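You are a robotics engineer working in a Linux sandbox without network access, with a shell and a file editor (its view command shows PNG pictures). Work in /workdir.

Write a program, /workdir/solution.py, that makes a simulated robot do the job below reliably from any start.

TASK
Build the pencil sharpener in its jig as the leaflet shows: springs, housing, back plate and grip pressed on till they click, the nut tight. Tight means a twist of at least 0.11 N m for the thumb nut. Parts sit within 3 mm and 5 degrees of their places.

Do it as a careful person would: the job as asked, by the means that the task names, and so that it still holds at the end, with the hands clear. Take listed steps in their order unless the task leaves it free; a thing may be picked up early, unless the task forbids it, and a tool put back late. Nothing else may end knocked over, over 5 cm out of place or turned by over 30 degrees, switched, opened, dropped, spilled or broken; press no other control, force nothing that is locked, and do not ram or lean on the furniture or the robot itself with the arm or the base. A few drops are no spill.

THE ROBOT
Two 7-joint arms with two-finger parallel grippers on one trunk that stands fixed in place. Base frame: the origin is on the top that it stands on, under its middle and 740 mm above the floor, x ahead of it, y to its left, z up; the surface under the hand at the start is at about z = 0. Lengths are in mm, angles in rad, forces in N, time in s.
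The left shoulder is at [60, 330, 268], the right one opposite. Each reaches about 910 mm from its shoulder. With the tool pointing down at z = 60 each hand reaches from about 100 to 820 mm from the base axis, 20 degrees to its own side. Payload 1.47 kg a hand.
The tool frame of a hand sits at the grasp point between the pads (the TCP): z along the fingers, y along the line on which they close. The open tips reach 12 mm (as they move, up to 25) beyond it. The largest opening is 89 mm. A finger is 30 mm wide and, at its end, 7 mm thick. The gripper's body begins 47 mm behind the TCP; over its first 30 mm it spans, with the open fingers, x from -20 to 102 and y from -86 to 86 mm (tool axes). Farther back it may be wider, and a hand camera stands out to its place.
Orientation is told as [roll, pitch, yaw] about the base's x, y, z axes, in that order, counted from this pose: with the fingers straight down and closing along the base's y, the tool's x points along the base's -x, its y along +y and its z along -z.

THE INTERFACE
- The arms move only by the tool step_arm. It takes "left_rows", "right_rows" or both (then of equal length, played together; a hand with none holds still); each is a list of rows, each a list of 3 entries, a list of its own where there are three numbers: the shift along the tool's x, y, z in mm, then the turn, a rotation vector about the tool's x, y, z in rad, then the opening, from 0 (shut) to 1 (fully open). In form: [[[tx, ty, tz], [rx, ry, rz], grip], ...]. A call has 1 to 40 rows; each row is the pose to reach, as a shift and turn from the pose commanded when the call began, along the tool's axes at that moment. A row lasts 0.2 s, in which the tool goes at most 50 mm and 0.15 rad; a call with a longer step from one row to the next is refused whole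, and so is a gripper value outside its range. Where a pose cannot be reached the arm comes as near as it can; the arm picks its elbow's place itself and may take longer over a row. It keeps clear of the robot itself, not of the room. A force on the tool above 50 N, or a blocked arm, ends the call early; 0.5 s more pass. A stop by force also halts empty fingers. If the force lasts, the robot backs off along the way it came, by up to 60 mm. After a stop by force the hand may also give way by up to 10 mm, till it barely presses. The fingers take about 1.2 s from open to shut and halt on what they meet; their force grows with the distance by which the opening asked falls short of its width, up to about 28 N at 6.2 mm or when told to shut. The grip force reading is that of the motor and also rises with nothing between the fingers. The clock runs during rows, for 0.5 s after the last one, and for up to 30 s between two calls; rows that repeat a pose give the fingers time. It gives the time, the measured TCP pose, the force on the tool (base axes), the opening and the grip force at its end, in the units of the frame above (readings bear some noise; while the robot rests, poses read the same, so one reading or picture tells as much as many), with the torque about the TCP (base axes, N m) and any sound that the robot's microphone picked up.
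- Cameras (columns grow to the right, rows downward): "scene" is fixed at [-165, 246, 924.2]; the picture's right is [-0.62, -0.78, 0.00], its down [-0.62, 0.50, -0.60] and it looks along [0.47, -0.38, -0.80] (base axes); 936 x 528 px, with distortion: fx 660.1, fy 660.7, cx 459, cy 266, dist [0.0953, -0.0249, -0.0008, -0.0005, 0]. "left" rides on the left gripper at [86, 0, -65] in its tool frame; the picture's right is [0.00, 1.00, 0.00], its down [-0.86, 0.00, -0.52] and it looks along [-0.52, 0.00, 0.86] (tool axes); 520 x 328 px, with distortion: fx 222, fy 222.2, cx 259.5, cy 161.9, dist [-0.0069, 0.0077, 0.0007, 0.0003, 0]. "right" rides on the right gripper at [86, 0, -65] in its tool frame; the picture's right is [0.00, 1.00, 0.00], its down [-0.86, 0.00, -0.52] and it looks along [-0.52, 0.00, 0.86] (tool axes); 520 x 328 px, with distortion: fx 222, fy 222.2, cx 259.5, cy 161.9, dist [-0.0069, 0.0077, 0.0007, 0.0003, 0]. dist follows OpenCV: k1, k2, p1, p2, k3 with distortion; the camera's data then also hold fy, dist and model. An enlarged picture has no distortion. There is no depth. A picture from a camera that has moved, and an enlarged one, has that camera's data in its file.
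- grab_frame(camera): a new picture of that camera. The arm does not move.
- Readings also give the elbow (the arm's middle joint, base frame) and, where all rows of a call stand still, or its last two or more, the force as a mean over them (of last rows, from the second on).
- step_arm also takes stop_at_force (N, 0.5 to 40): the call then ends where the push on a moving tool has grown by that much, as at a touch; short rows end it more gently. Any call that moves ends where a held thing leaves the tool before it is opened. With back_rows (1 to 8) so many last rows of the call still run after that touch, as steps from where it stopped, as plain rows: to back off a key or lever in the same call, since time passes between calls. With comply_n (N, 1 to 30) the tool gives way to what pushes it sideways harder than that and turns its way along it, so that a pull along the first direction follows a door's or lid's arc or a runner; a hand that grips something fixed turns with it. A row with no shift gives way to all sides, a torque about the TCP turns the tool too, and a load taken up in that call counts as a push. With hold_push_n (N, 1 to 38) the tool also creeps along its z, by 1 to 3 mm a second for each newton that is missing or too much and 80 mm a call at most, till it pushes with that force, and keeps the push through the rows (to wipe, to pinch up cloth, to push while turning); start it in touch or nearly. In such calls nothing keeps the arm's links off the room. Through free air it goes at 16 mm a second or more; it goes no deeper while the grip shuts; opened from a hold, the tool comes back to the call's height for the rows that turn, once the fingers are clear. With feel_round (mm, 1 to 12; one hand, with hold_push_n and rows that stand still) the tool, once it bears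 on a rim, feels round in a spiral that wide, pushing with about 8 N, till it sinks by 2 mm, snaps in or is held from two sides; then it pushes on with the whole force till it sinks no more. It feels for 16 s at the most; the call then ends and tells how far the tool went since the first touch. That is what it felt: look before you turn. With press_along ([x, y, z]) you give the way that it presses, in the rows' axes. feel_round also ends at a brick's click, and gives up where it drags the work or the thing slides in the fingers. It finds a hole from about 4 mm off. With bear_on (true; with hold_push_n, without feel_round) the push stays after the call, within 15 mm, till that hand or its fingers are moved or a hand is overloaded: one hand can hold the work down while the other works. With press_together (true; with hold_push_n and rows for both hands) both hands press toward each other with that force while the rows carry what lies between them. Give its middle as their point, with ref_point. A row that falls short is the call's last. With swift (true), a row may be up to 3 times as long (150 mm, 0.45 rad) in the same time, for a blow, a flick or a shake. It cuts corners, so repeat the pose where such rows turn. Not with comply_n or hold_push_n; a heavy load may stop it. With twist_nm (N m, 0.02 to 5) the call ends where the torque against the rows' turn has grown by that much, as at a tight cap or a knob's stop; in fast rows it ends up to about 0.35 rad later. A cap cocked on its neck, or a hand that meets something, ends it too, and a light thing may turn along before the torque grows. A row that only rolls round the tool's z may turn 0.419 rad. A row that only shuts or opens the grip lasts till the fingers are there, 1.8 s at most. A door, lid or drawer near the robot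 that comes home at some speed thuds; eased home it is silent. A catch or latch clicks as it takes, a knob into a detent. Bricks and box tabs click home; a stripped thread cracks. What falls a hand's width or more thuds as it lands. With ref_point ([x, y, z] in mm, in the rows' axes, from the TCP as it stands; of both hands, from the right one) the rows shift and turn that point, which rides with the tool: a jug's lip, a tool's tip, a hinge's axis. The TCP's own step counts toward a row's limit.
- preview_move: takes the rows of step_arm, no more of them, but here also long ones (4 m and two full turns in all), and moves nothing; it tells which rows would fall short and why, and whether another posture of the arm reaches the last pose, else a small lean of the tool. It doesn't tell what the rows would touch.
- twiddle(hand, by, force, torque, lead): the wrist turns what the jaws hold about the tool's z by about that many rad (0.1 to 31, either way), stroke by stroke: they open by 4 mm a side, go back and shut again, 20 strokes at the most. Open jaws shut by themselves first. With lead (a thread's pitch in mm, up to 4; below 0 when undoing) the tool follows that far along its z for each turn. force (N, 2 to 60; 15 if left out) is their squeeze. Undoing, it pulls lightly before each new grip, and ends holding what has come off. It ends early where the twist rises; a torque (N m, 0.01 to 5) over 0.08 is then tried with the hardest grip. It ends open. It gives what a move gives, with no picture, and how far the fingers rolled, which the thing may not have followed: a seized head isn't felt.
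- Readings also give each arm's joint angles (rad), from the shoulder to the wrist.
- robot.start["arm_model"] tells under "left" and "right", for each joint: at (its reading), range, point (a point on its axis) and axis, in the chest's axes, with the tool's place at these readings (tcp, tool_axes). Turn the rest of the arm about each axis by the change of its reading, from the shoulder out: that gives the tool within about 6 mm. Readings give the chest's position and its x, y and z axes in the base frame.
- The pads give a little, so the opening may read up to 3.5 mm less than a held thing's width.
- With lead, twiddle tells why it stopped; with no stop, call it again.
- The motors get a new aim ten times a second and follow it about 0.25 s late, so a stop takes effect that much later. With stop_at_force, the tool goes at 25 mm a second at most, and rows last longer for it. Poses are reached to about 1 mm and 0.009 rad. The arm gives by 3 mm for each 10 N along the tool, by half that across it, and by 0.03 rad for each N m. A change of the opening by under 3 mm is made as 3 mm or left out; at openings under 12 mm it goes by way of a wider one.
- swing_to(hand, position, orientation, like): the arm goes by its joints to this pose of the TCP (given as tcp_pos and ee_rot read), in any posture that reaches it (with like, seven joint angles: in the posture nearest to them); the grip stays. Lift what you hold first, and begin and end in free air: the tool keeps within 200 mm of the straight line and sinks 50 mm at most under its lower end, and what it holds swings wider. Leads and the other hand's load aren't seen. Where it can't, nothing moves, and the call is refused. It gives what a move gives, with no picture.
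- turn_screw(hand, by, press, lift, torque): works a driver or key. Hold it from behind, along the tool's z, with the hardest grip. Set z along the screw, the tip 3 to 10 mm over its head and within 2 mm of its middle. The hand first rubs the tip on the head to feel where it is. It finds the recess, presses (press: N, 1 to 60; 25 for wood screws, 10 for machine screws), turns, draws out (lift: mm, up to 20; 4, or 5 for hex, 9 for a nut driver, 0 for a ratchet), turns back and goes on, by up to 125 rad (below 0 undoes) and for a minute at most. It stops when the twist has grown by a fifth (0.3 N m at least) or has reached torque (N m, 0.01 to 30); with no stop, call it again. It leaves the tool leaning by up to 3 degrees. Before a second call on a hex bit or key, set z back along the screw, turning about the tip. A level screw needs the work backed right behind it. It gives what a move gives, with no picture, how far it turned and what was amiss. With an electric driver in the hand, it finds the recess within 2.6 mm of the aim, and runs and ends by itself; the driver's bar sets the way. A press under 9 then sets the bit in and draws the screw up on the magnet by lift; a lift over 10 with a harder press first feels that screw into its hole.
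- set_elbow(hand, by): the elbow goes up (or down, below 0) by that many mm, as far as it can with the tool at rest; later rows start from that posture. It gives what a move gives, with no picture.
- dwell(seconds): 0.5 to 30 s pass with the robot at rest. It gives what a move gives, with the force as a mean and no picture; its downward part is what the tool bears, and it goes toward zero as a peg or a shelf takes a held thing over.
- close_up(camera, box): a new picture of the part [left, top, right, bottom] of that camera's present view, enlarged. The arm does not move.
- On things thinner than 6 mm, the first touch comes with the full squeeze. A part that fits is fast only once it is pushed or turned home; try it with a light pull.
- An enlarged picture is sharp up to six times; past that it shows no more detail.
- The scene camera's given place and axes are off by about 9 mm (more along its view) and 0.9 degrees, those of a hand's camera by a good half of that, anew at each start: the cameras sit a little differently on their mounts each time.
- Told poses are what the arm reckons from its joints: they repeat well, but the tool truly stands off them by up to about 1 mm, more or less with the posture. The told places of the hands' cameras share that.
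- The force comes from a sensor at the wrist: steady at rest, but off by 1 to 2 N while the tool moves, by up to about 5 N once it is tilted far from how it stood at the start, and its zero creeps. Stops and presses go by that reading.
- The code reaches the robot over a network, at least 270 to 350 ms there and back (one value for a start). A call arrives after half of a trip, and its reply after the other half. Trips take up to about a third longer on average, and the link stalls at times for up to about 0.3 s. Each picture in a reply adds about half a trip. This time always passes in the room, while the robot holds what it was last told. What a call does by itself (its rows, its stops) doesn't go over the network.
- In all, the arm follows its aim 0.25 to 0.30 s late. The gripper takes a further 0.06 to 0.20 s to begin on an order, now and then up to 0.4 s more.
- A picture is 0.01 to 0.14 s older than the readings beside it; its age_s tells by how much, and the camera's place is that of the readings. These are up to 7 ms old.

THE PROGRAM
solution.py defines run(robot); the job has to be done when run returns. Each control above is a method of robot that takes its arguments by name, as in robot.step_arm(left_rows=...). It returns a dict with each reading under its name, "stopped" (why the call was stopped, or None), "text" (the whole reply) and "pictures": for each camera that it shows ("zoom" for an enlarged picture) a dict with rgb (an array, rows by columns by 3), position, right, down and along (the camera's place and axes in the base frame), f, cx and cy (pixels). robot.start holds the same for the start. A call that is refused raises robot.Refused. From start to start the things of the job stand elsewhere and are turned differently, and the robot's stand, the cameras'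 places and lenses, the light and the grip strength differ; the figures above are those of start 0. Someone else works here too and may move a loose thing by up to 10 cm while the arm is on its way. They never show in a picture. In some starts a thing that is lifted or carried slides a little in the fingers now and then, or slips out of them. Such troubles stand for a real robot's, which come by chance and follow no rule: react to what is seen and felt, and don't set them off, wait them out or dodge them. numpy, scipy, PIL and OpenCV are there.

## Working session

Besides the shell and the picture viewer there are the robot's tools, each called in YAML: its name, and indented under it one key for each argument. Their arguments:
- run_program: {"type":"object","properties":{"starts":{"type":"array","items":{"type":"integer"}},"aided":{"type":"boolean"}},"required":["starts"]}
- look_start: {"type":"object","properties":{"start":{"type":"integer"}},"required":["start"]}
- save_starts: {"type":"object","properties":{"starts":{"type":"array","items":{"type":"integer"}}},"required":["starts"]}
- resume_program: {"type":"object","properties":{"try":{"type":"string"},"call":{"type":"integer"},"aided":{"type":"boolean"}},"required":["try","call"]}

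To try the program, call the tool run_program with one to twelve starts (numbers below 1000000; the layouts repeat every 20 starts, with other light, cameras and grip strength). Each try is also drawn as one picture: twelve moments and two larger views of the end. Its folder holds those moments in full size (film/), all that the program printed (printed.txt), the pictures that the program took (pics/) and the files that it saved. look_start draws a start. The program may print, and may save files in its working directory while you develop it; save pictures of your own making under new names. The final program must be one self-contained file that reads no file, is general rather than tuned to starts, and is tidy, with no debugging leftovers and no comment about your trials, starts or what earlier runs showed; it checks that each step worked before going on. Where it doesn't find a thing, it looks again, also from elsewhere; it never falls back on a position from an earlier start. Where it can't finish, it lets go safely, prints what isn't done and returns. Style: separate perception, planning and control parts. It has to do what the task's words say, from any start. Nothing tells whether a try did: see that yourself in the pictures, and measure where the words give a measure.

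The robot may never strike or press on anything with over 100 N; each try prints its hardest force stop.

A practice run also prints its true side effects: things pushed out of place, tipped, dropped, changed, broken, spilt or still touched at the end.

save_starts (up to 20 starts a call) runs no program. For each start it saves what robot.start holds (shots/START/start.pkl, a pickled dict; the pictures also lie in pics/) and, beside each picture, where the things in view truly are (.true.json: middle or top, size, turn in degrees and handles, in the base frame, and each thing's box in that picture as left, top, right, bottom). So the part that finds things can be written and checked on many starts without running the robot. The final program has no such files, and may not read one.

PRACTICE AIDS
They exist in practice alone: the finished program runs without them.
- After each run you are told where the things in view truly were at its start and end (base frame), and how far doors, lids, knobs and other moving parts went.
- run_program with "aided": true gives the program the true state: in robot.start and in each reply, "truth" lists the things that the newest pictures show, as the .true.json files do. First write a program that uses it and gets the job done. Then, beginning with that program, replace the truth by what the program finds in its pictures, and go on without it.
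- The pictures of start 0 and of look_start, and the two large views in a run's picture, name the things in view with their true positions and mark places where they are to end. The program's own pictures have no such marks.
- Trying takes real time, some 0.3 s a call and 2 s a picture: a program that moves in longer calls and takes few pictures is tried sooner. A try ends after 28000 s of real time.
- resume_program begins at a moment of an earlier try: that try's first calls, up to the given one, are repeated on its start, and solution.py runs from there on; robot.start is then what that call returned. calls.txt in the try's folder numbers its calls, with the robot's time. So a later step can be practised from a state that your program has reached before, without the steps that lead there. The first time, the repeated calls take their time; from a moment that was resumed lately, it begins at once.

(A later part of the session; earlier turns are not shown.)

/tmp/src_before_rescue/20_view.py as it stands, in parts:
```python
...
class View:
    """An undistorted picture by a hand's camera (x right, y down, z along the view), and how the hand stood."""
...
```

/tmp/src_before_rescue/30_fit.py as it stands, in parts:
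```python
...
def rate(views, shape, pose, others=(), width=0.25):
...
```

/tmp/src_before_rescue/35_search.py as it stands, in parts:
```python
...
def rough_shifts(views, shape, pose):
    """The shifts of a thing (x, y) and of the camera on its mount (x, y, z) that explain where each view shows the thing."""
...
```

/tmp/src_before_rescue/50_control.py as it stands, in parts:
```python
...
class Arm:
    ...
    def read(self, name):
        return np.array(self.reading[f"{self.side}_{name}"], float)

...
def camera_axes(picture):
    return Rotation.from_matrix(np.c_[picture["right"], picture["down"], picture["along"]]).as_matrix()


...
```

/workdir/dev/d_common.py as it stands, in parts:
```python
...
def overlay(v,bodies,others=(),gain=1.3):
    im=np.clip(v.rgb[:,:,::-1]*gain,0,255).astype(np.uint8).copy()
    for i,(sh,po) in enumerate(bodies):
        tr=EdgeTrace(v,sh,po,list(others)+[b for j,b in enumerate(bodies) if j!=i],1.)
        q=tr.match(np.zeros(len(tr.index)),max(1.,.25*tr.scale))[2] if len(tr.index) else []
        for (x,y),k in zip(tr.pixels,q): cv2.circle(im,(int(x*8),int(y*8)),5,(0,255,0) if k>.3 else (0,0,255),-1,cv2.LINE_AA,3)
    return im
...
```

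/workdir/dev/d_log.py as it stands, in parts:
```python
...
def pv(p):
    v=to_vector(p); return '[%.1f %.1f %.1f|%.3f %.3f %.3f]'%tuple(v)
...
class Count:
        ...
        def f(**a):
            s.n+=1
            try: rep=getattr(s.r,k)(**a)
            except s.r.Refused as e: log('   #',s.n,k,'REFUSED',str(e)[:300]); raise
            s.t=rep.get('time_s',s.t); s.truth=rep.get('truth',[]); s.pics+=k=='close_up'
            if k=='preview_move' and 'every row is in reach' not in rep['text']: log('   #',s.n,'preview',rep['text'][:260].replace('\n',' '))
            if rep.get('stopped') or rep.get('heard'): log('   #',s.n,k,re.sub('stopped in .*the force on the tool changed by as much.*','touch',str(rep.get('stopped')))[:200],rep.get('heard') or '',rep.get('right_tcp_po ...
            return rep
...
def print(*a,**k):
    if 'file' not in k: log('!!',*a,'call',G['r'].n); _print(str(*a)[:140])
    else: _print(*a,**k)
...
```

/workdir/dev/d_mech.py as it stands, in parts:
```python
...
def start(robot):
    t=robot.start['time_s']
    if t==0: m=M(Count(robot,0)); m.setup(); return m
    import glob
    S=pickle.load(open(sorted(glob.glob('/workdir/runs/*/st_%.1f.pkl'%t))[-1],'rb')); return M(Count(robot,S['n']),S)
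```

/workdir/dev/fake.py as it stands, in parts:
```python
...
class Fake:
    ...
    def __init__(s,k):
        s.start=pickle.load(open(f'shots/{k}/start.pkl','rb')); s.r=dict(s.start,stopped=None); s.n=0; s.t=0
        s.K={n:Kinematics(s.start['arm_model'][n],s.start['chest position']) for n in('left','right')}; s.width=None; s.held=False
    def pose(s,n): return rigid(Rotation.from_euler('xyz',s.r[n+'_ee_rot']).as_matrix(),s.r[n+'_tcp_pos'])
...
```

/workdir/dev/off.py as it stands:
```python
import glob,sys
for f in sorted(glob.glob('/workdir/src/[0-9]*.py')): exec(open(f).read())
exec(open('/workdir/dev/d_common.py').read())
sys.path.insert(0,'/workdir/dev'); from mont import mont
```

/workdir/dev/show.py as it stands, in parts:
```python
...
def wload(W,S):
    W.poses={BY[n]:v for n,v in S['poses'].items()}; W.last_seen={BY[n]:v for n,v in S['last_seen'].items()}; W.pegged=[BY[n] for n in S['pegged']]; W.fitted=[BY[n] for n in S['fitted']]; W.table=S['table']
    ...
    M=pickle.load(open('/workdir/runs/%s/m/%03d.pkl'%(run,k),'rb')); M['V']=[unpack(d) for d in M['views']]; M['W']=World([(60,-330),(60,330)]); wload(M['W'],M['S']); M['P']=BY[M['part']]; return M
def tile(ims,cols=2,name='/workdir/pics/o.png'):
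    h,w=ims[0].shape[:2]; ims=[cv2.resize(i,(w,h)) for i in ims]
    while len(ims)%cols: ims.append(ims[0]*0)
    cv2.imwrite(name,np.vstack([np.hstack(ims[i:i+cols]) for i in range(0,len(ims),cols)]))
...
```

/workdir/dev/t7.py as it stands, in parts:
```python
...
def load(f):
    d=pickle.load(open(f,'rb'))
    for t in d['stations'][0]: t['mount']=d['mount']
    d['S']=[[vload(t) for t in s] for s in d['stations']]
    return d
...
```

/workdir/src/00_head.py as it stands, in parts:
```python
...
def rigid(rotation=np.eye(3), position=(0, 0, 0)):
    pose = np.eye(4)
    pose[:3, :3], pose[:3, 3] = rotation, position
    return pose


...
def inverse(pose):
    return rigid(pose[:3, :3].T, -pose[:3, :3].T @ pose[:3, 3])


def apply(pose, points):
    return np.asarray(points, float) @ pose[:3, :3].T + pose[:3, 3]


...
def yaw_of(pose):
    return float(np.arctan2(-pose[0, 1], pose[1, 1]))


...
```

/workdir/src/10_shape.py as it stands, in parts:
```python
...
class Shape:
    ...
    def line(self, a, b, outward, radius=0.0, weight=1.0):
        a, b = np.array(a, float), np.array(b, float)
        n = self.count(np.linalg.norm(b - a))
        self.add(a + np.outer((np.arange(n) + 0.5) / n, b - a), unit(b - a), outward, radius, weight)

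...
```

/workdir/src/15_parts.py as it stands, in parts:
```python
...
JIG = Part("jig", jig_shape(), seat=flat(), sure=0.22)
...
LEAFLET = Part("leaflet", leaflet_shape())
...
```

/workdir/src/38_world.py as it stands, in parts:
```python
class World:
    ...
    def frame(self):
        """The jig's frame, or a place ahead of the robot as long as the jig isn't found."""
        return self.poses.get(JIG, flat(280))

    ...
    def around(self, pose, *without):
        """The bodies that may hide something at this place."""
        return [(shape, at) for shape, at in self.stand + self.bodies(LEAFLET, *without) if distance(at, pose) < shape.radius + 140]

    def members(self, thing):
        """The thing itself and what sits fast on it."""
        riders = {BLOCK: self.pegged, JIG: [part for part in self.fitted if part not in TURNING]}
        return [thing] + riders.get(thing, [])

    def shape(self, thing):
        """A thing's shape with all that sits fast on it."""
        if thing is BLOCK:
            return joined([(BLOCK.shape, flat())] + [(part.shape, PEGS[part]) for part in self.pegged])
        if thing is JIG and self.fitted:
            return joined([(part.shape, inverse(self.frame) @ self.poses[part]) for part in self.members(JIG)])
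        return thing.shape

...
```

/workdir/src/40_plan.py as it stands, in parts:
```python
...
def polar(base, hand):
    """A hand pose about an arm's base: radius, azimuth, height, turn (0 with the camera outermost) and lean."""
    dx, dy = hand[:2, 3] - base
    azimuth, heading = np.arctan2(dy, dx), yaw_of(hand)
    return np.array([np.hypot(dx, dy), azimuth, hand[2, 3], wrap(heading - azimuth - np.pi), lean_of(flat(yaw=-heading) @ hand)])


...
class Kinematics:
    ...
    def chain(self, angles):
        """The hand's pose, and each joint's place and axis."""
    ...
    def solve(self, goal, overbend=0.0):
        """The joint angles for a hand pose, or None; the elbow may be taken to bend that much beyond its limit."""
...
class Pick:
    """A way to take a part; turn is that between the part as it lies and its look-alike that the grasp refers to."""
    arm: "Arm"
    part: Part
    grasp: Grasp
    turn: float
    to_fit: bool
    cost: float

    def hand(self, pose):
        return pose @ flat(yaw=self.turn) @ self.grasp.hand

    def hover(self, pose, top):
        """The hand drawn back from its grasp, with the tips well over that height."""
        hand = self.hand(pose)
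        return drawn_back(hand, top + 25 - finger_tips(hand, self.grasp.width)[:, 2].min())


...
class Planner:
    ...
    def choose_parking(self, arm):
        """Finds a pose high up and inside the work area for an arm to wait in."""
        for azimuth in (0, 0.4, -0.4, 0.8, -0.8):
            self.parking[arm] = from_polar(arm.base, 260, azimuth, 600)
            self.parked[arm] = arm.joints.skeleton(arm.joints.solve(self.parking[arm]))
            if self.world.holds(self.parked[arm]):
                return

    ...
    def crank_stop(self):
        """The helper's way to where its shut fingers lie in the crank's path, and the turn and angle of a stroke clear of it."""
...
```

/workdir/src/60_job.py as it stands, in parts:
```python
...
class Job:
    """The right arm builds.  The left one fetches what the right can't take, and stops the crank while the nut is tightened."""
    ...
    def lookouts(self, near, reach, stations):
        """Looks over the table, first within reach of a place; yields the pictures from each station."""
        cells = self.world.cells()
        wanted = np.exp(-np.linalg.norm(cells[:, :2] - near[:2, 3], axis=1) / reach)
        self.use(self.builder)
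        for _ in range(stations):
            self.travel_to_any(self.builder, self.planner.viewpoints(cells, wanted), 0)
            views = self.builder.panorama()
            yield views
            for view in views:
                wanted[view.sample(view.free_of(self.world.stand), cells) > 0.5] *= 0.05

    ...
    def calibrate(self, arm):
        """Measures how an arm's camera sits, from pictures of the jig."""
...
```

```bash
cd /workdir; cat > dev/t33.py <<'E'
import sys
exec(open('/workdir/dev/show.py').read().split("if __name__")[0])
def jobof(run,t=None):
    fs=sorted(glob.glob('runs/%s/st_*.pkl'%run),key=lambda f:float(f.split('st_')[-1][:-4]))
    if t: fs=[f for f in fs if float(f.split('st_')[-1][:-4])<=t]
    S=pickle.load(open(fs[-1],'rb'))
    class R: start=S['start']
    job=Job(R); wload(job.world,S['W']); job.planner.choose_parking(job.builder)
    for a in(job.builder,job.helper):
        a.__dict__.update(S['arms'][a.side])
        if a.side==S['arm']: job.arm=a
    return job
if __name__=='__main__':
  for run in sys.argv[1:]:
    job=jobof(run,1290 if run.endswith('106') else 1100); h=job.helper; P=job.planner
    print(run,'jig',job.world.frame[:2,3],'leaflet',job.world.poses[LEAFLET][:2,3],yaw_of(job.world.poses[LEAFLET]),'aim',polar(h.base,h.aim),h.read('joint angles') if 'left_joint angles' in h.reading else None)
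    way,turn,ang=P.crank_stop()
    for p in [h.aim]+way:
        q=h.joints.solve(p); print(p[:3,3].round(),q.round(2),'elbow',h.joints.chain(q)[1][3].round(),'wrist',h.joints.chain(q)[1][5].round())
E
python dev/t33.py 044_start106 044_start112 044_start102 2>&1 | cut -c1-200 | tail -30
```

```text
044_start106 jig [ 246.21  -169.998] leaflet [ 498.361 -226.2  ] 0.22225108233682947 aim [260.   0. 600.   0.  -0.] [ 0.005 -0.26  -0.002  1.121  0.     2.283  0.   ]
[320. 330. 600.] [ 0.   -0.26  0.    1.12 -0.    2.28 -0.  ] elbow [ 35. 330. 565.] wrist [244. 330. 847.]
[260. -25. 262.] [ 0.71 -0.55  0.    2.8   1.64  0.87  2.55] elbow [-21. 400. 546.] wrist [218. 195. 391.]
[260. -25. 142.] [ 0.67 -0.13  0.    2.81  1.93  0.99  2.04] elbow [ 71. 322. 565.] wrist [245. 183. 295.]
[ 252. -109.  109.] [0.9  0.14 0.   2.6  2.2  0.93 1.92] elbow [118. 257. 551.] wrist [246.  97. 266.]
044_start112 jig [ 246.511 -169.518] leaflet [488.296 -75.723] -0.08901641290671279 aim [260.   0. 600.   0.  -0.] [-0.009 -0.26   0.002  1.122  0.003  2.283 -0.003]
[320. 330. 600.] [-0.   -0.26  0.    1.12  0.    2.28 -0.  ] elbow [ 35. 330. 565.] wrist [244. 330. 847.]
[260. -25. 261.] [ 0.71 -0.54  0.    2.8   1.64  0.87  2.55] elbow [-21. 400. 546.] wrist [218. 195. 390.]
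[260. -25. 141.] [ 0.67 -0.13  0.    2.81  1.93  0.99  2.04] elbow [ 71. 321. 565.] wrist [246. 183. 294.]
[ 252. -108.  109.] [0.9  0.14 0.   2.6  2.2  0.94 1.91] elbow [119. 257. 550.] wrist [246.  97. 265.]
044_start102 jig [ 295.99  -169.641] leaflet [ 521.158 -140.199] 0.02218711029634227 aim [260.   0. 600.   0.  -0.] [ 0.021 -0.264 -0.014  1.124 -0.003  2.281  0.007]
[320. 330. 600.] [-0.   -0.26  0.    1.12  0.    2.28 -0.  ] elbow [ 35. 330. 565.] wrist [244. 330. 847.]
[310. -25. 262.] [ 0.58 -0.38  0.    2.67  1.59  0.97  2.51] elbow [  9. 363. 559.] wrist [268. 194. 393.]
[310. -25. 142.] [ 0.56 -0.02  0.    2.68  1.82  1.03  2.07] elbow [100. 305. 562.] wrist [292. 184. 294.]
[ 302. -108.  110.] [0.79 0.22 0.   2.5  2.07 0.95 1.98] elbow [140. 249. 543.] wrist [291.  98. 264.]
```

```bash
cd /workdir; ls shots | tr '\n' ' '; ls shots/6 shots/6/pics; cat > dev/t34.py <<'E'
import sys,pickle,cv2,numpy as np
ims=[]
for s in sys.argv[1:]:
    S=pickle.load(open('shots/%s/start.pkl'%s,'rb'))
    out=np.zeros((500,500,3),np.uint8)
    for cam in('scene','right','left'):
        p=S['pictures'][cam]; x,y=np.meshgrid(900-np.arange(500)*3.,800-np.arange(500)*3.,indexing='ij')
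        P=np.dstack([x,y,0*x])-p['position']; a=P@np.array(p['along']); u=p['cx']+p['f']*(P@np.array(p['right']))/a; v=p['cy']+p['f']*(P@np.array(p['down']))/a
        ok=(a>0)&(u>0)&(v>0)&(u<p['rgb'].shape[1]-1)&(v<p['rgb'].shape[0]*(1 if cam=='scene' else .72))
        w=cv2.remap(p['rgb'],u.astype('f'),v.astype('f'),1); out[ok]=w[ok]
    out=out[...,::-1].copy()
    for yy in(400,500,600): cv2.line(out,(int((800-yy)/3),0),(int((800-yy)/3),15),(0,255,0)); cv2.line(out,(int((800-yy)/3),290),(int((800-yy)/3),305),(0,255,0))
    cv2.putText(out,s,(450,20),0,.7,(0,255,255),2); ims.append(out[:400])
while len(ims)%4: ims.append(ims[0]*0)
cv2.imwrite('pics/o.png',np.vstack([np.hstack(ims[i:i+4]) for i in range(0,len(ims),4)]))
E
python dev/t34.py 0 1 2 3 4 5 6 7 8 9 10 11 12 13 14 15
```

```text
0 1 10 11 12 13 14 15 16 17 18 19 2 3 4 5 6 7 8 9 shots/6:
pics
start.pkl

shots/6/pics:
000_left.json
000_left.png
000_left.true.json
000_right.json
000_right.png
000_right.true.json
000_scene.json
000_scene.png
000_scene.true.json
```

View /workdir/pics/o.png

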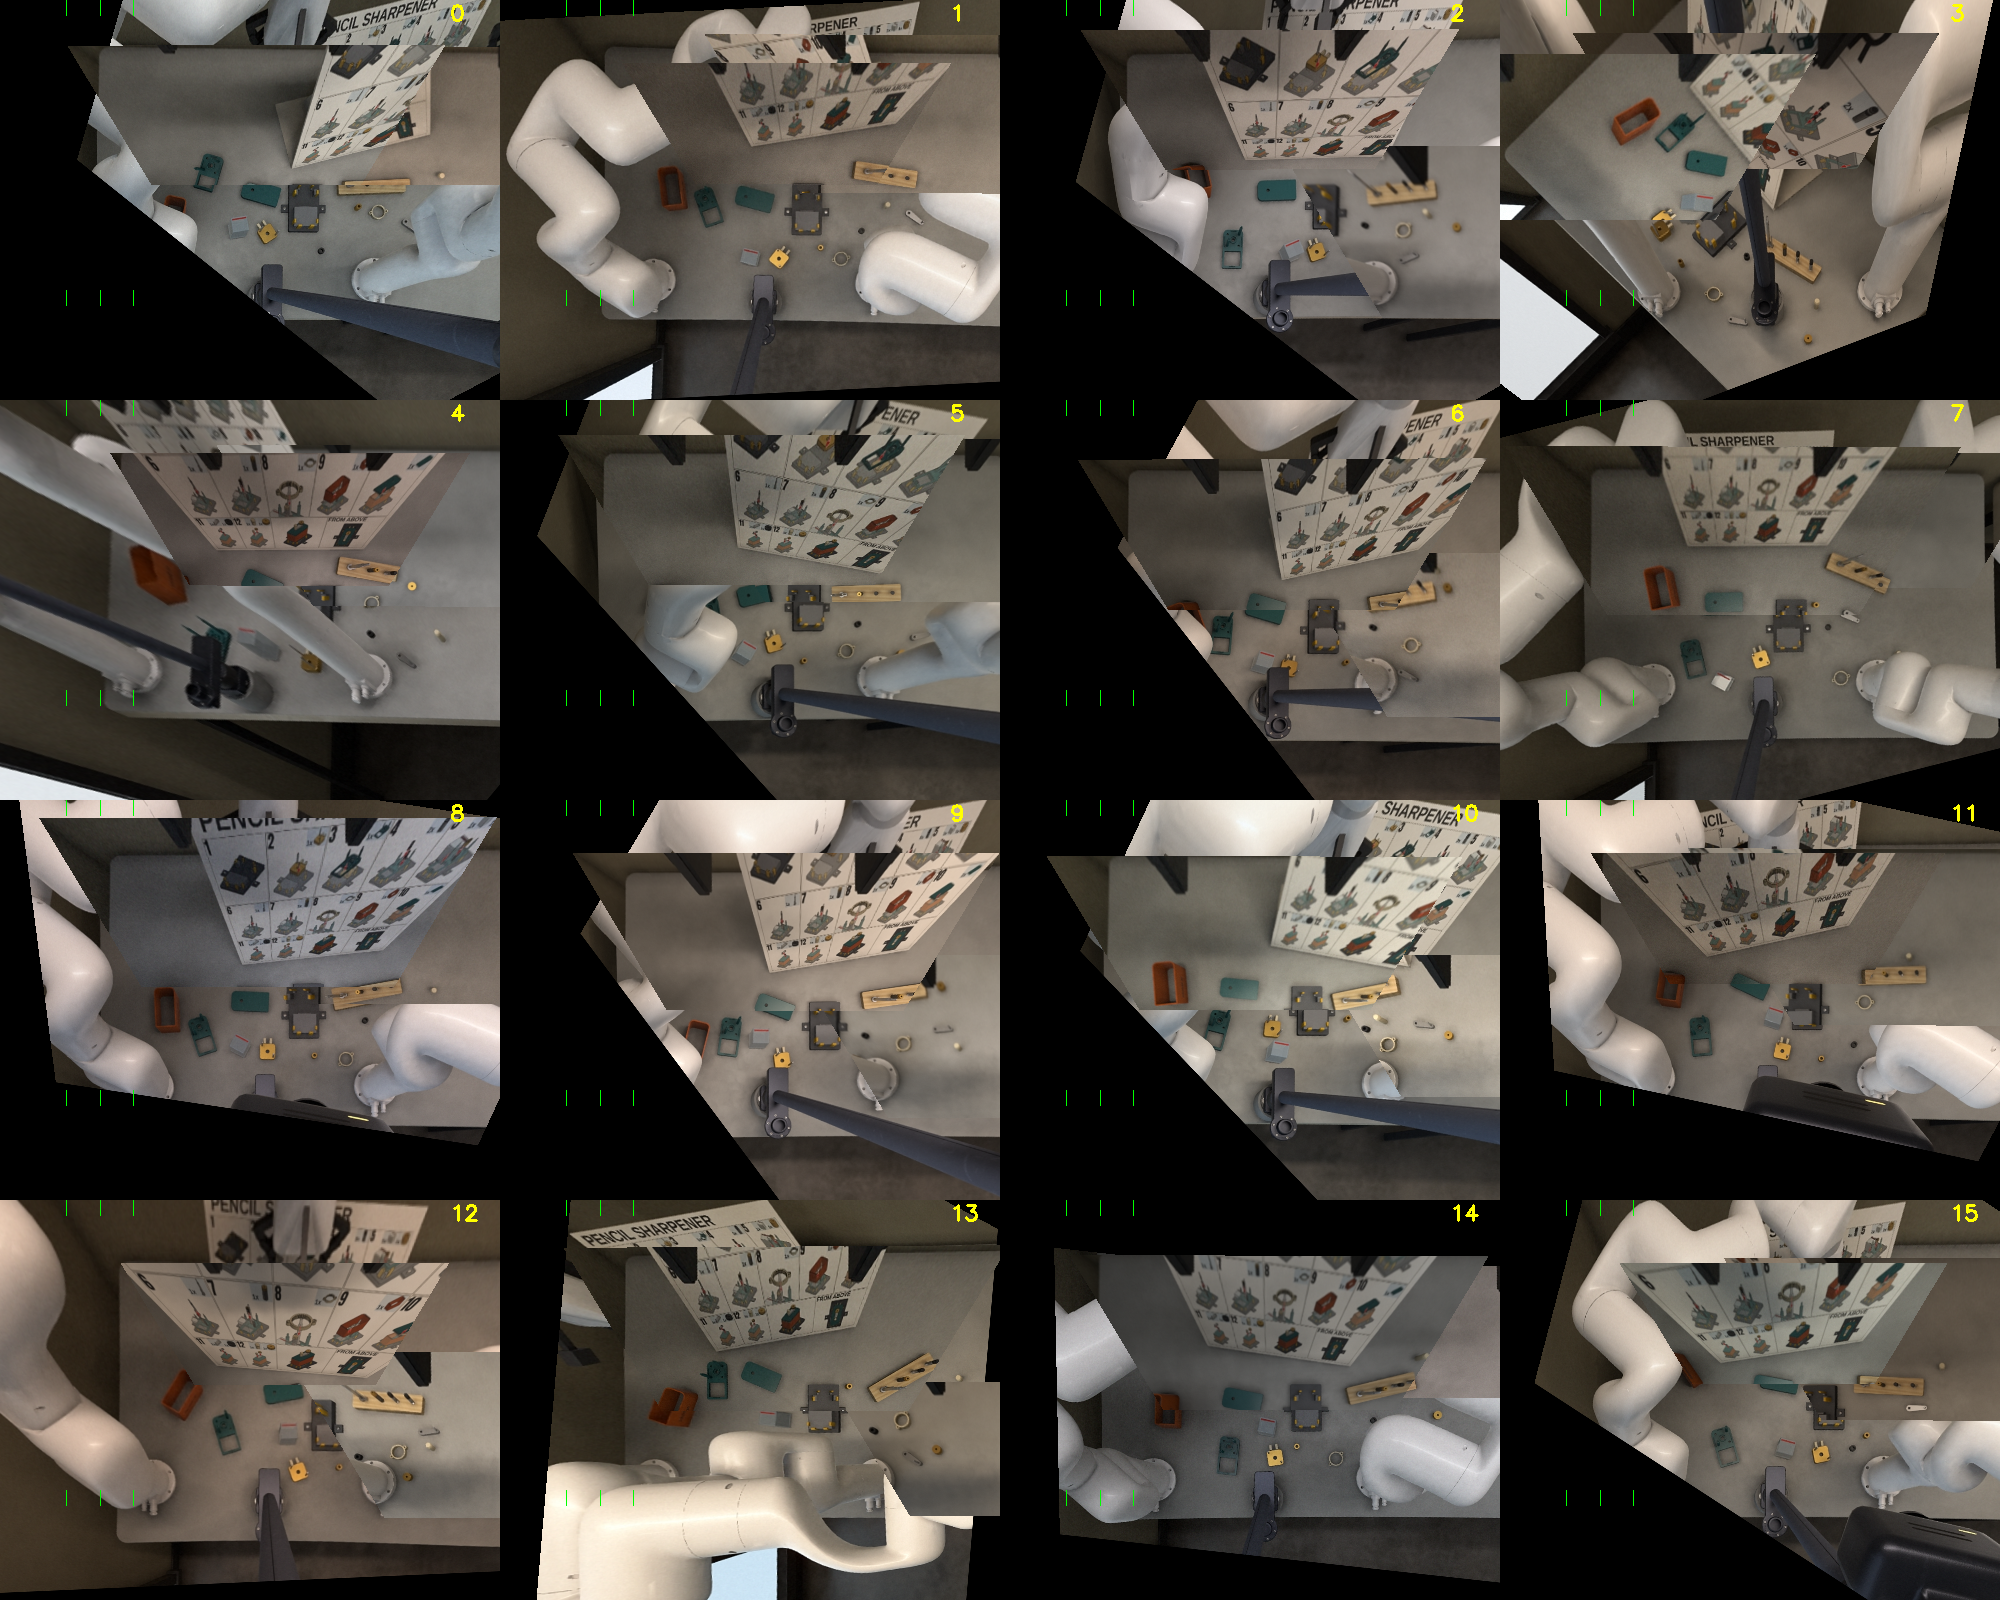

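```bash
cd /workdir; grep -v "^  [0-9][0-9][0-9] " runs/044_start103/log.txt | cut -c1-250 | sed -n '1,200p' | grep -v "   seek\|line_up\|feel_down\|touch" | head -90
```

```text
== find the jig call 0 t 0.0 real 0 cpu 0 pics 0
   survey missing [] t27.8
   calibrate right [-0.8 -0.7 -6.7|0.003 0.007 -0.001] jig [265.7 130.1 0.4|0.000 0.000 -0.786]
== saved after find the jig call 43
== find the parts call 43 t 75.1 real 87 cpu 11 pics 19
   survey missing [] t118.3
== saved after find the parts call 69
== fit the chuck call 69 t 124.1 real 161 cpu 29 pics 37
   approach right fit [687.25   1.31  94.53  -2.21  -0.  ] w46 aside0.0 lean0.0 c0.6 t133.1
   grasp w 46.1 now 46.1 F[ 0.  -0.1 -0.7]
== saved after fit the chuck call 100
== fit the front plate call 100 t 171.4 real 225 cpu 33 pics 45
   approach right FETCH [732.33   0.9  110.25   1.96   0.15] w8 aside8 lean0.15 c1.6 t183.7
   grasp w 7.9 now 7.9 F[ 0.   0.3 -0.7]
!! Setback in 'fit the front plate': a move of the right arm ended early: the arm fell short. call 115
!! Setback in 'fit the front plate': a move of the right arm ended early: the arm fell short. call 117
!! Setback in 'fit the front plate': a move of the right arm ended early: the arm fell short. call 119
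!! Setback in 'fit the front plate': a move of the right arm ended early: the arm fell short. call 121
   set_down [230.63   0.72  90.1    1.34   0.15]
   approach right fit [269.43   0.8  104.57  -2.39  -0.  ] w58 aside0.0 lean0.0 c0.6 t242.6
   grasp w 58.0 now 58.0 F[ 0.2  0.3 -0.8]
== saved after fit the front plate call 161
== fit the spring 1 call 161 t 283.6 real 382 cpu 49 pics 62
   approach right fit [252.18   1.25 136.22   0.    -0.  ] w10 aside0.0 lean0.0 c0.0 t291.6
   grasp w 10.4 now 10.4 F[ 0.2  0.4 -0.8]
   # 188 step_arm None snap [289.4, 130.4, 76.1] t 328.3
   press True z76.2
== saved after fit the spring 1 call 193
== fit the spring 2 call 193 t 334.5 real 449 cpu 52 pics 71
   approach right fit [208.63   1.3  135.98  -0.    -0.  ] w10 aside0.0 lean0.0 c0.0 t343.3
   grasp w 10.4 now 10.4 F[-0.1  0.6 -0.6]
   # 221 step_arm None snap [242.6, 130.1, 76.2] t 381.4
   press True z76.3
== saved after fit the spring 2 call 226
== fit the bush call 226 t 387.7 real 529 cpu 55 pics 80
   # 228 swing_to REFUSED it found no way there; nothing moved
   # 232 preview right hand would fall short: row 5 (row 5: the arm would meet the robot's body; short by 36.0 mm and 0.0 rad; no clear posture reaches the last pose from here)
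   # 234 swing_to REFUSED it found no way there; nothing moved
   # 237 preview right hand would fall short: row 5 (row 5: the arm would meet the robot's body; short by 25.0 mm and 0.0 rad; no clear posture reaches the last pose from here)
   # 239 swing_to REFUSED it found no way there; nothing moved
   # 241 swing_to REFUSED it found no way there; nothing moved
   approach right FETCH [598.61   1.42  67.73  -1.56   0.3 ] w16 aside12 lean0.3 c1.3 t411.8
   grasp w 15.8 now 15.8 F[ 0.   0.7 -0.4]
   set_down [615.22   1.3   65.8   -1.44   0.32]
   approach right fit [609.97   1.31  64.11  -1.07  -0.  ] w16 aside12.7 lean0.0 c0.3 t445.4
   grasp w 14.8 now 14.8 F[-0.1  0.7 -0.8]
!! Setback in 'fit the bush': a move of the right arm ended early: the arm fell short. call 279
== saved after fit the bush call 299
== fit the drawer call 299 t 491.4 real 669 cpu 62 pics 96
   approach right fit [618.5    1.18 102.63  -1.31  -0.  ] w46 aside0.0 lean0.0 c0.3 t499.5
   grasp w 46.1 now 46.1 F[ 0.   0.7 -1. ]
== saved after fit the drawer call 327
== fit the spindle call 327 t 533.9 real 724 cpu 67 pics 104
   approach right fit [350.06   1.18 135.8   -0.17  -0.  ] w8 aside0.0 lean0.0 c0.0 t541.7
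   grasp w 7.9 now 7.9 F[ 0.4  0.9 -1.4]
== saved after fit the spindle call 356
== fit the roller call 356 t 580.0 real 782 cpu 71 pics 113
   approach right fit [295.77   1.21  89.95  -0.    -0.  ] w12 aside0.0 lean0.0 c0.0 t590.1
   grasp w 11.5 now 11.5 F[-0.1  1.  -0.9]
== saved after fit the roller call 387
== fit the ring gear call 387 t 627.7 real 853 cpu 75 pics 123
   # 391 swing_to REFUSED it found no way there; nothing moved
   # 393 swing_to REFUSED it found no way there; nothing moved
   # 395 swing_to REFUSED it found no way there; nothing moved
   # 397 swing_to REFUSED it found no way there; nothing moved
   # 399 swing_to REFUSED it found no way there; nothing moved
   # 401 swing_to REFUSED it found no way there; nothing moved
   # 403 swing_to REFUSED it found no way there; nothing moved
   # 405 swing_to REFUSED it found no way there; nothing moved
   # 407 swing_to REFUSED it found no way there; nothing moved
   # 409 swing_to REFUSED it found no way there; nothing moved
!! Setback in 'fit the ring gear': the pictures of the jig don't agree. call 431
   survey missing [] t708.2
!! Setback in 'fit the ring gear': the pictures of the jig don't agree. call 464
   survey missing [] t767.9
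!! Setback in 'fit the ring gear': the pictures of the jig don't agree. call 497
   survey missing [] t825.5
!! Setback in 'fit the ring gear': the pictures of the jig don't agree. call 530
   survey missing [] t884.3
!! Setback in 'fit the ring gear': the pictures of the jig don't agree. call 563
   survey missing [] t941.9
!! Setback in 'fit the ring gear': the pictures of the jig don't agree. call 596
   survey missing [] t999.2
!! Setback in 'fit the ring gear': the pictures of the jig don't agree. call 629
   survey missing [] t1056.5
!! Setback in 'fit the ring gear': the pictures of the jig don't agree. call 662
   survey missing [] t1114.3
!! Setback in 'fit the ring gear': the pictures of the jig don't agree. call 695
   survey missing [] t1172.2
!! Setback in 'fit the ring gear': the pictures of the jig don't agree. call 728
```

View /workdir/runs/044_start103/film.png

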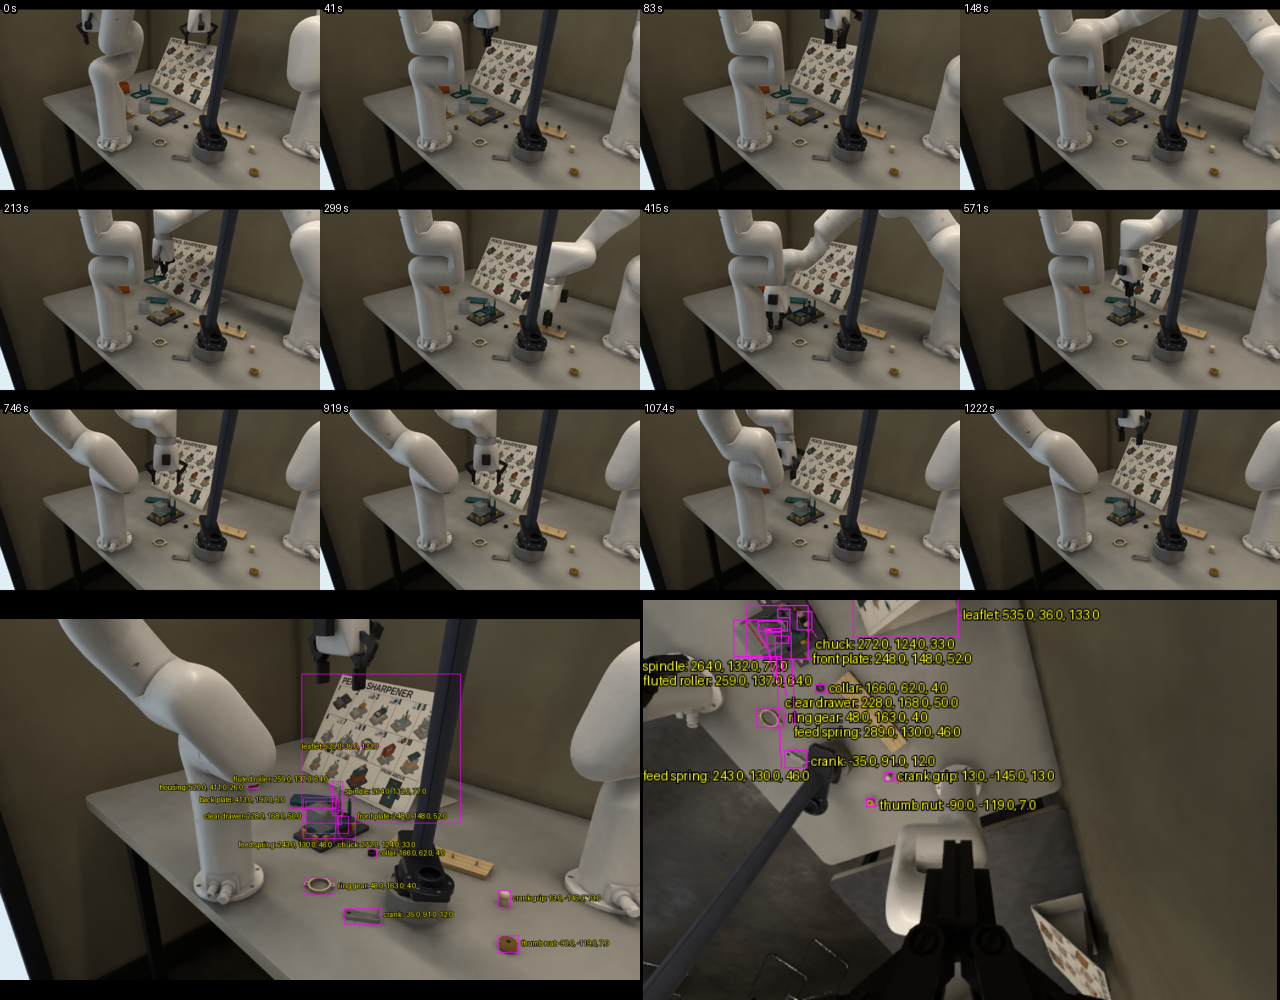

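```bash
cd /workdir; ls runs/044_start103/pics | sed -n '240,270p' | tr '\n' ' '; ls runs/044_start103/pics | wc -l; cat runs/044_start103/pics/$(ls runs/044_start103/pics | grep json | grep -v true | sed -n 127p) | head -c 900; cat dev/d_common.py; sed -n '387,432p' runs/044_start103/calls.txt | tr '\n' ';'
```

```text
412_zoom.png 414_zoom.json 414_zoom.png 420_zoom.json 420_zoom.png 422_zoom.json 422_zoom.png 423_zoom.json 423_zoom.png 430_zoom.json 430_zoom.png 431_zoom.json 431_zoom.png 462_zoom.json 462_zoom.png 465_zoom.json 465_zoom.png 469_zoom.json 469_zoom.png 472_zoom.json 472_zoom.png 475_zoom.json 475_zoom.png 478_zoom.json 478_zoom.png 486_zoom.json 486_zoom.png 487_zoom.json 487_zoom.png 488_zoom.json 488_zoom.png 480
{"position": [403.6, 175.2, 233.3], "right": [-0.7057, -0.7085, -0.0024], "down": [-0.6075, 0.6032, 0.5168], "along": [-0.3648, 0.3662, -0.856], "f": 389.0, "cx": 64.2, "cy": 230.5, "age_s": 0.022}import pickle,time,os
np.set_printoptions(suppress=True,linewidth=170,precision=3)
def overlay(v,bodies,others=(),gain=1.3):
    im=np.clip(v.rgb[:,:,::-1]*gain,0,255).astype(np.uint8).copy()
    for i,(sh,po) in enumerate(bodies):
        tr=EdgeTrace(v,sh,po,list(others)+[b for j,b in enumerate(bodies) if j!=i],1.)
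        q=tr.match(np.zeros(len(tr.index)),max(1.,.25*tr.scale))[2] if len(tr.index) else []
        for (x,y),k in zip(tr.pixels,q): cv2.circle(im,(int(x*8),int(y*8)),5,(0,255,0) if k>.3 else (0,0,255),-1,cv2.LINE_AA,3)
    return im
def pv(p):
    v=to_vector(p); return '[%.2f %.2f %.2f | %.3f %.3f %.3f]'%tuple(v)
def vdump(v): return dict(rgb=v.rgb,f=v.focal,cx=v.centre[0],cy=v.centre[1],hand=v.hand,opening=v.opening,mount=inverse(v.hand)@v.pose)
def vload(d): return View(d,d['hand'],d['mount'],d['opening'])
387 637.7 s step_arm;388 639.4 s step_arm;389 641.2 s step_arm;390 643.1 s step_arm;391 644.8 s step_arm;392 646.4 s step_arm;393 648.2 s step_arm;394 649.9 s step_arm;395 651.8 s step_arm;396 653.8 s step_arm;397 656.6 s swing_to;398 658.1 s step_arm;399 659.5 s step_arm;400 662.5 s swing_to;401 664.8 s step_arm;402 665.1 s close_up;403 666.6 s step_arm;404 668.7 s swing_to;405 669.0 s close_up;406 670.5 s step_arm;407 674.7 s swing_to;408 675.1 s close_up;409 676.5 s step_arm;410 679.3 s swing_to;411 679.6 s close_up;412 681.2 s step_arm;413 683.9 s swing_to;414 684.3 s close_up;415 685.8 s step_arm;416 688.5 s swing_to;417 688.8 s close_up;418 695.3 s step_arm;419 696.6 s step_arm;420 700.3 s swing_to;421 702.8 s step_arm;422 704.5 s step_arm;423 708.2 s swing_to;424 708.6 s close_up;425 709.1 s close_up;426 709.6 s close_up;427 710.2 s close_up;428 710.7 s close_up;429 711.2 s close_up;430 714.1 s step_arm;431 717.9 s swing_to;432 719.2 s step_arm;
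```

```bash
cd /workdir; cat > dev/t35.py <<'E'
import sys,json
__name__='x'
exec(open('/workdir/dev/t33.py').read())
run=sys.argv[1]; job=jobof(run,float(sys.argv[2])); W=job.world; arm=job.helper
st=arm.robot.start; h0=rigid(Rotation.from_euler('xyz',st['left_ee_rot']).as_matrix(),st['left_tcp_pos']); off=np.array(st['pictures']['left']['position'])-apply(h0,(-86.25,0,64.5))
def pic(k):
    j=json.load(open('runs/%s/pics/%03d_zoom.json'%(run,k))); j['rgb']=cv2.imread('runs/%s/pics/%03d_zoom.png'%(run,k))[...,::-1].copy()
    R=camera_axes(j)@arm.told_mount[:3,:3].T; hand=rigid(R,np.array(j['position'])-off-R@(-86.25,0,64.5)); return View(j,hand,arm.mount,88.8)
views=[pic(int(k)) for k in sys.argv[3:]]
for v in views: print(v.hand[:3,3],yaw_of(v.hand))
shape=W.shape(JIG); others=W.around(W.frame,*W.members(JIG))
print('rough',rough_shifts(views,shape,W.frame))
fit,mount=calibrate(views,shape,W.frame,others,arm.mount)
print(fit.score,pv(inverse(arm.told_mount)@mount),pv(inverse(W.frame)@fit.pose))
for v in views: print('%.2f'%rate([v],shape,fit.pose,others).score,end=' ')
tile([overlay(v,[(shape,fit.pose)],others) for v in views],3)
E
ls runs/044_start103/pics | grep png | sed -n '112,132p' | tr '\n' ' '; for k in runs/044_start103/pics/{39,40,41,42}*json; do echo -n "$k "; cut -c1-45 $k; echo; done
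```

```text
383_zoom.png 388_zoom.png 390_zoom.png 391_zoom.png 399_zoom.png 407_zoom.png 408_zoom.png 410_zoom.png 412_zoom.png 414_zoom.png 420_zoom.png 422_zoom.png 423_zoom.png 430_zoom.png 431_zoom.png 462_zoom.png 465_zoom.png 469_zoom.png 472_zoom.png 475_zoom.png 478_zoom.png runs/044_start103/pics/390_zoom.json {"position": [325.0, 69.3, 184.4], "right": [

runs/044_start103/pics/391_zoom.json {"position": [325.0, 69.4, 184.5], "right": [

runs/044_start103/pics/399_zoom.json {"position": [325.4, 69.3, 213.1], "right": [

runs/044_start103/pics/407_zoom.json {"position": [193.4, 28.2, 154.8], "right": [

runs/044_start103/pics/408_zoom.json {"position": [193.4, 28.3, 154.9], "right": [

runs/044_start103/pics/410_zoom.json {"position": [193.2, 27.4, 121.4], "right": [

runs/044_start103/pics/412_zoom.json {"position": [193.3, 27.4, 121.5], "right": [

runs/044_start103/pics/414_zoom.json {"position": [193.1, 28.0, 156.4], "right": [

runs/044_start103/pics/420_zoom.json {"position": [317.9, 76.7, 246.3], "right": [

runs/044_start103/pics/422_zoom.json {"position": [315.8, 78.6, 188.1], "right": [

runs/044_start103/pics/423_zoom.json {"position": [315.8, 78.7, 188.2], "right": [
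```

```bash
cd /workdir; python dev/t35.py 044_start103 630 462 465 469 472 475 478 2>&1 | cut -c1-200 | tail
```

```text
                          weakref_slot)
    and _is_type(type, cls, dataclasses, dataclasses.KW_ONLY,
        ~~~~~~~~^^^^^^^^^^^^^^^^^^^^^^^^^^^^^^^^^^^^^^^^^^^^^
                 _is_kw_only))):
                 ^^^^^^^^^^^^
    ns = sys.modules.get(cls.__module__).__dict__
         ^^^^^^^^^^^^^^^^^^^^^^^^^^^^^^^^^^^^^^^^
AttributeError: 'NoneType' object has no attribute '__dict__'. Did you mean: '__dir__'?
```

View /workdir/pics/o.png

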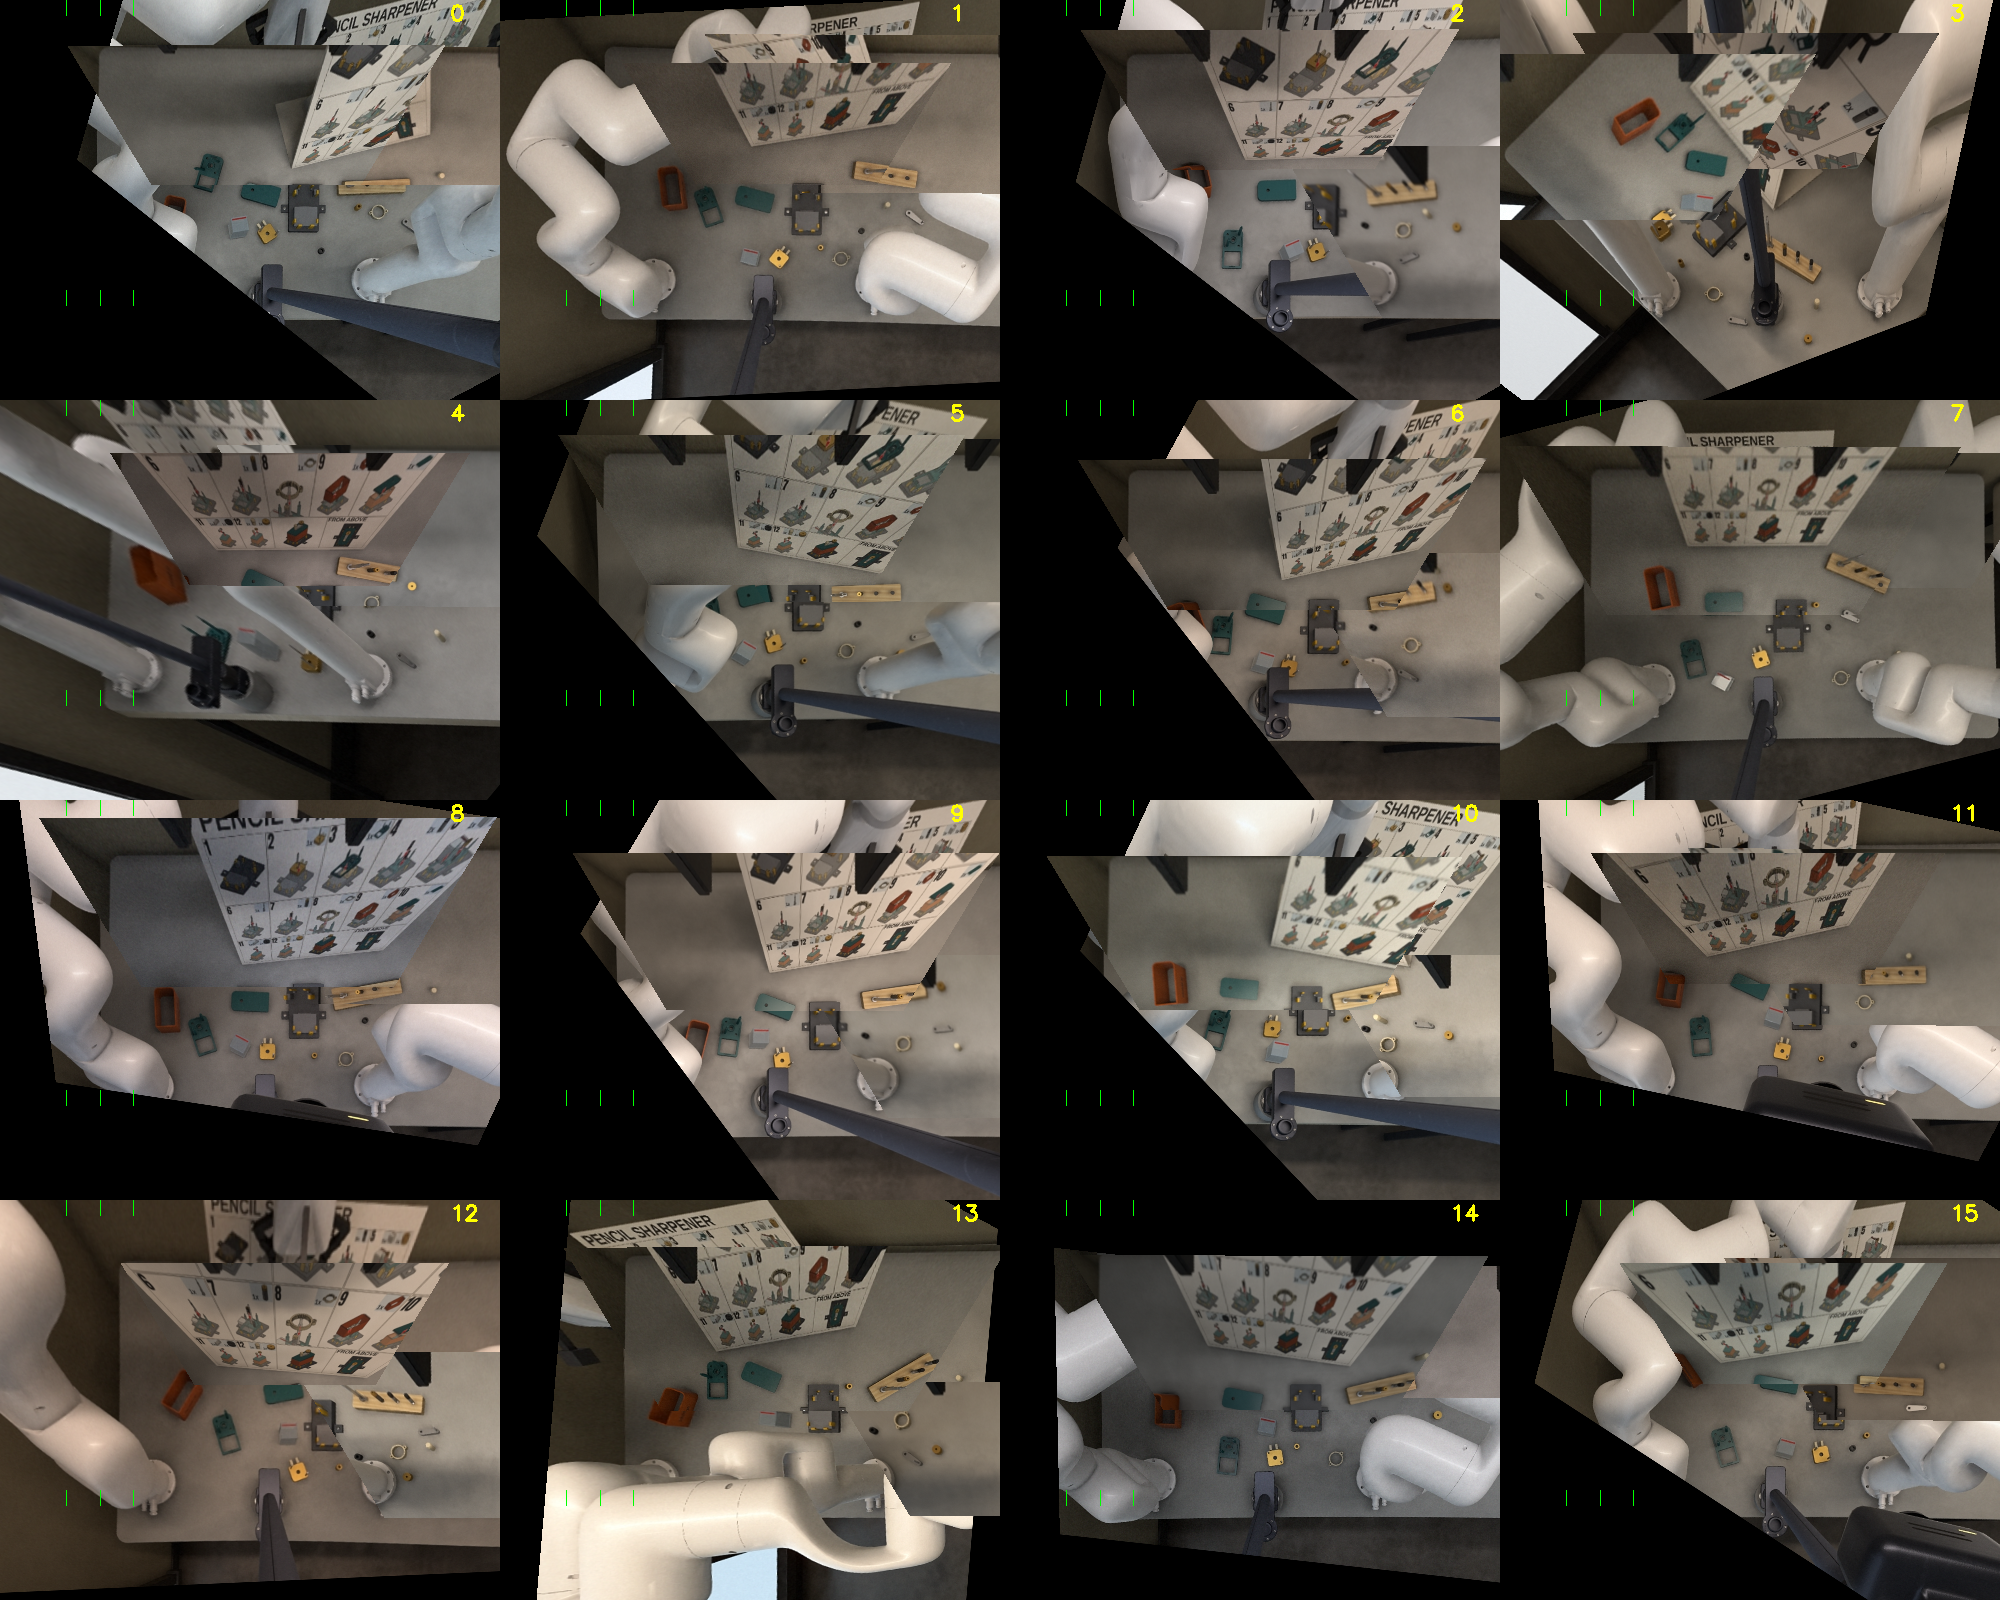

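```bash
cd /workdir; sed -i 's/    arm: "Arm"/    arm: object/' src/40_plan.py; python dev/t35.py 044_start103 630 462 465 469 472 475 478 2>&1 | cut -c1-200 | tail
```

```text
[343.09  236.233 169.043] 2.3586497918358753
[159.145  52.525 169.379] 2.358708795615338
[251.409 144.343 169.268] 0.07388426409339259
[251.324 144.067 168.98 ] 1.621969655153657
[251.467 144.102 168.692] -3.112599088782657
[251.722 144.447 169.062] -1.5612457416600005
rough [-13.412   2.867  -1.84  -22.897  22.351]
0.10790156709596449 [0.51 -24.58 16.91 | -0.016 -0.014 0.007] [-10.33 2.91 0.00 | -0.002 -0.008 -0.042]
0.10 0.11 0.11 0.11 0.08 0.13 
```

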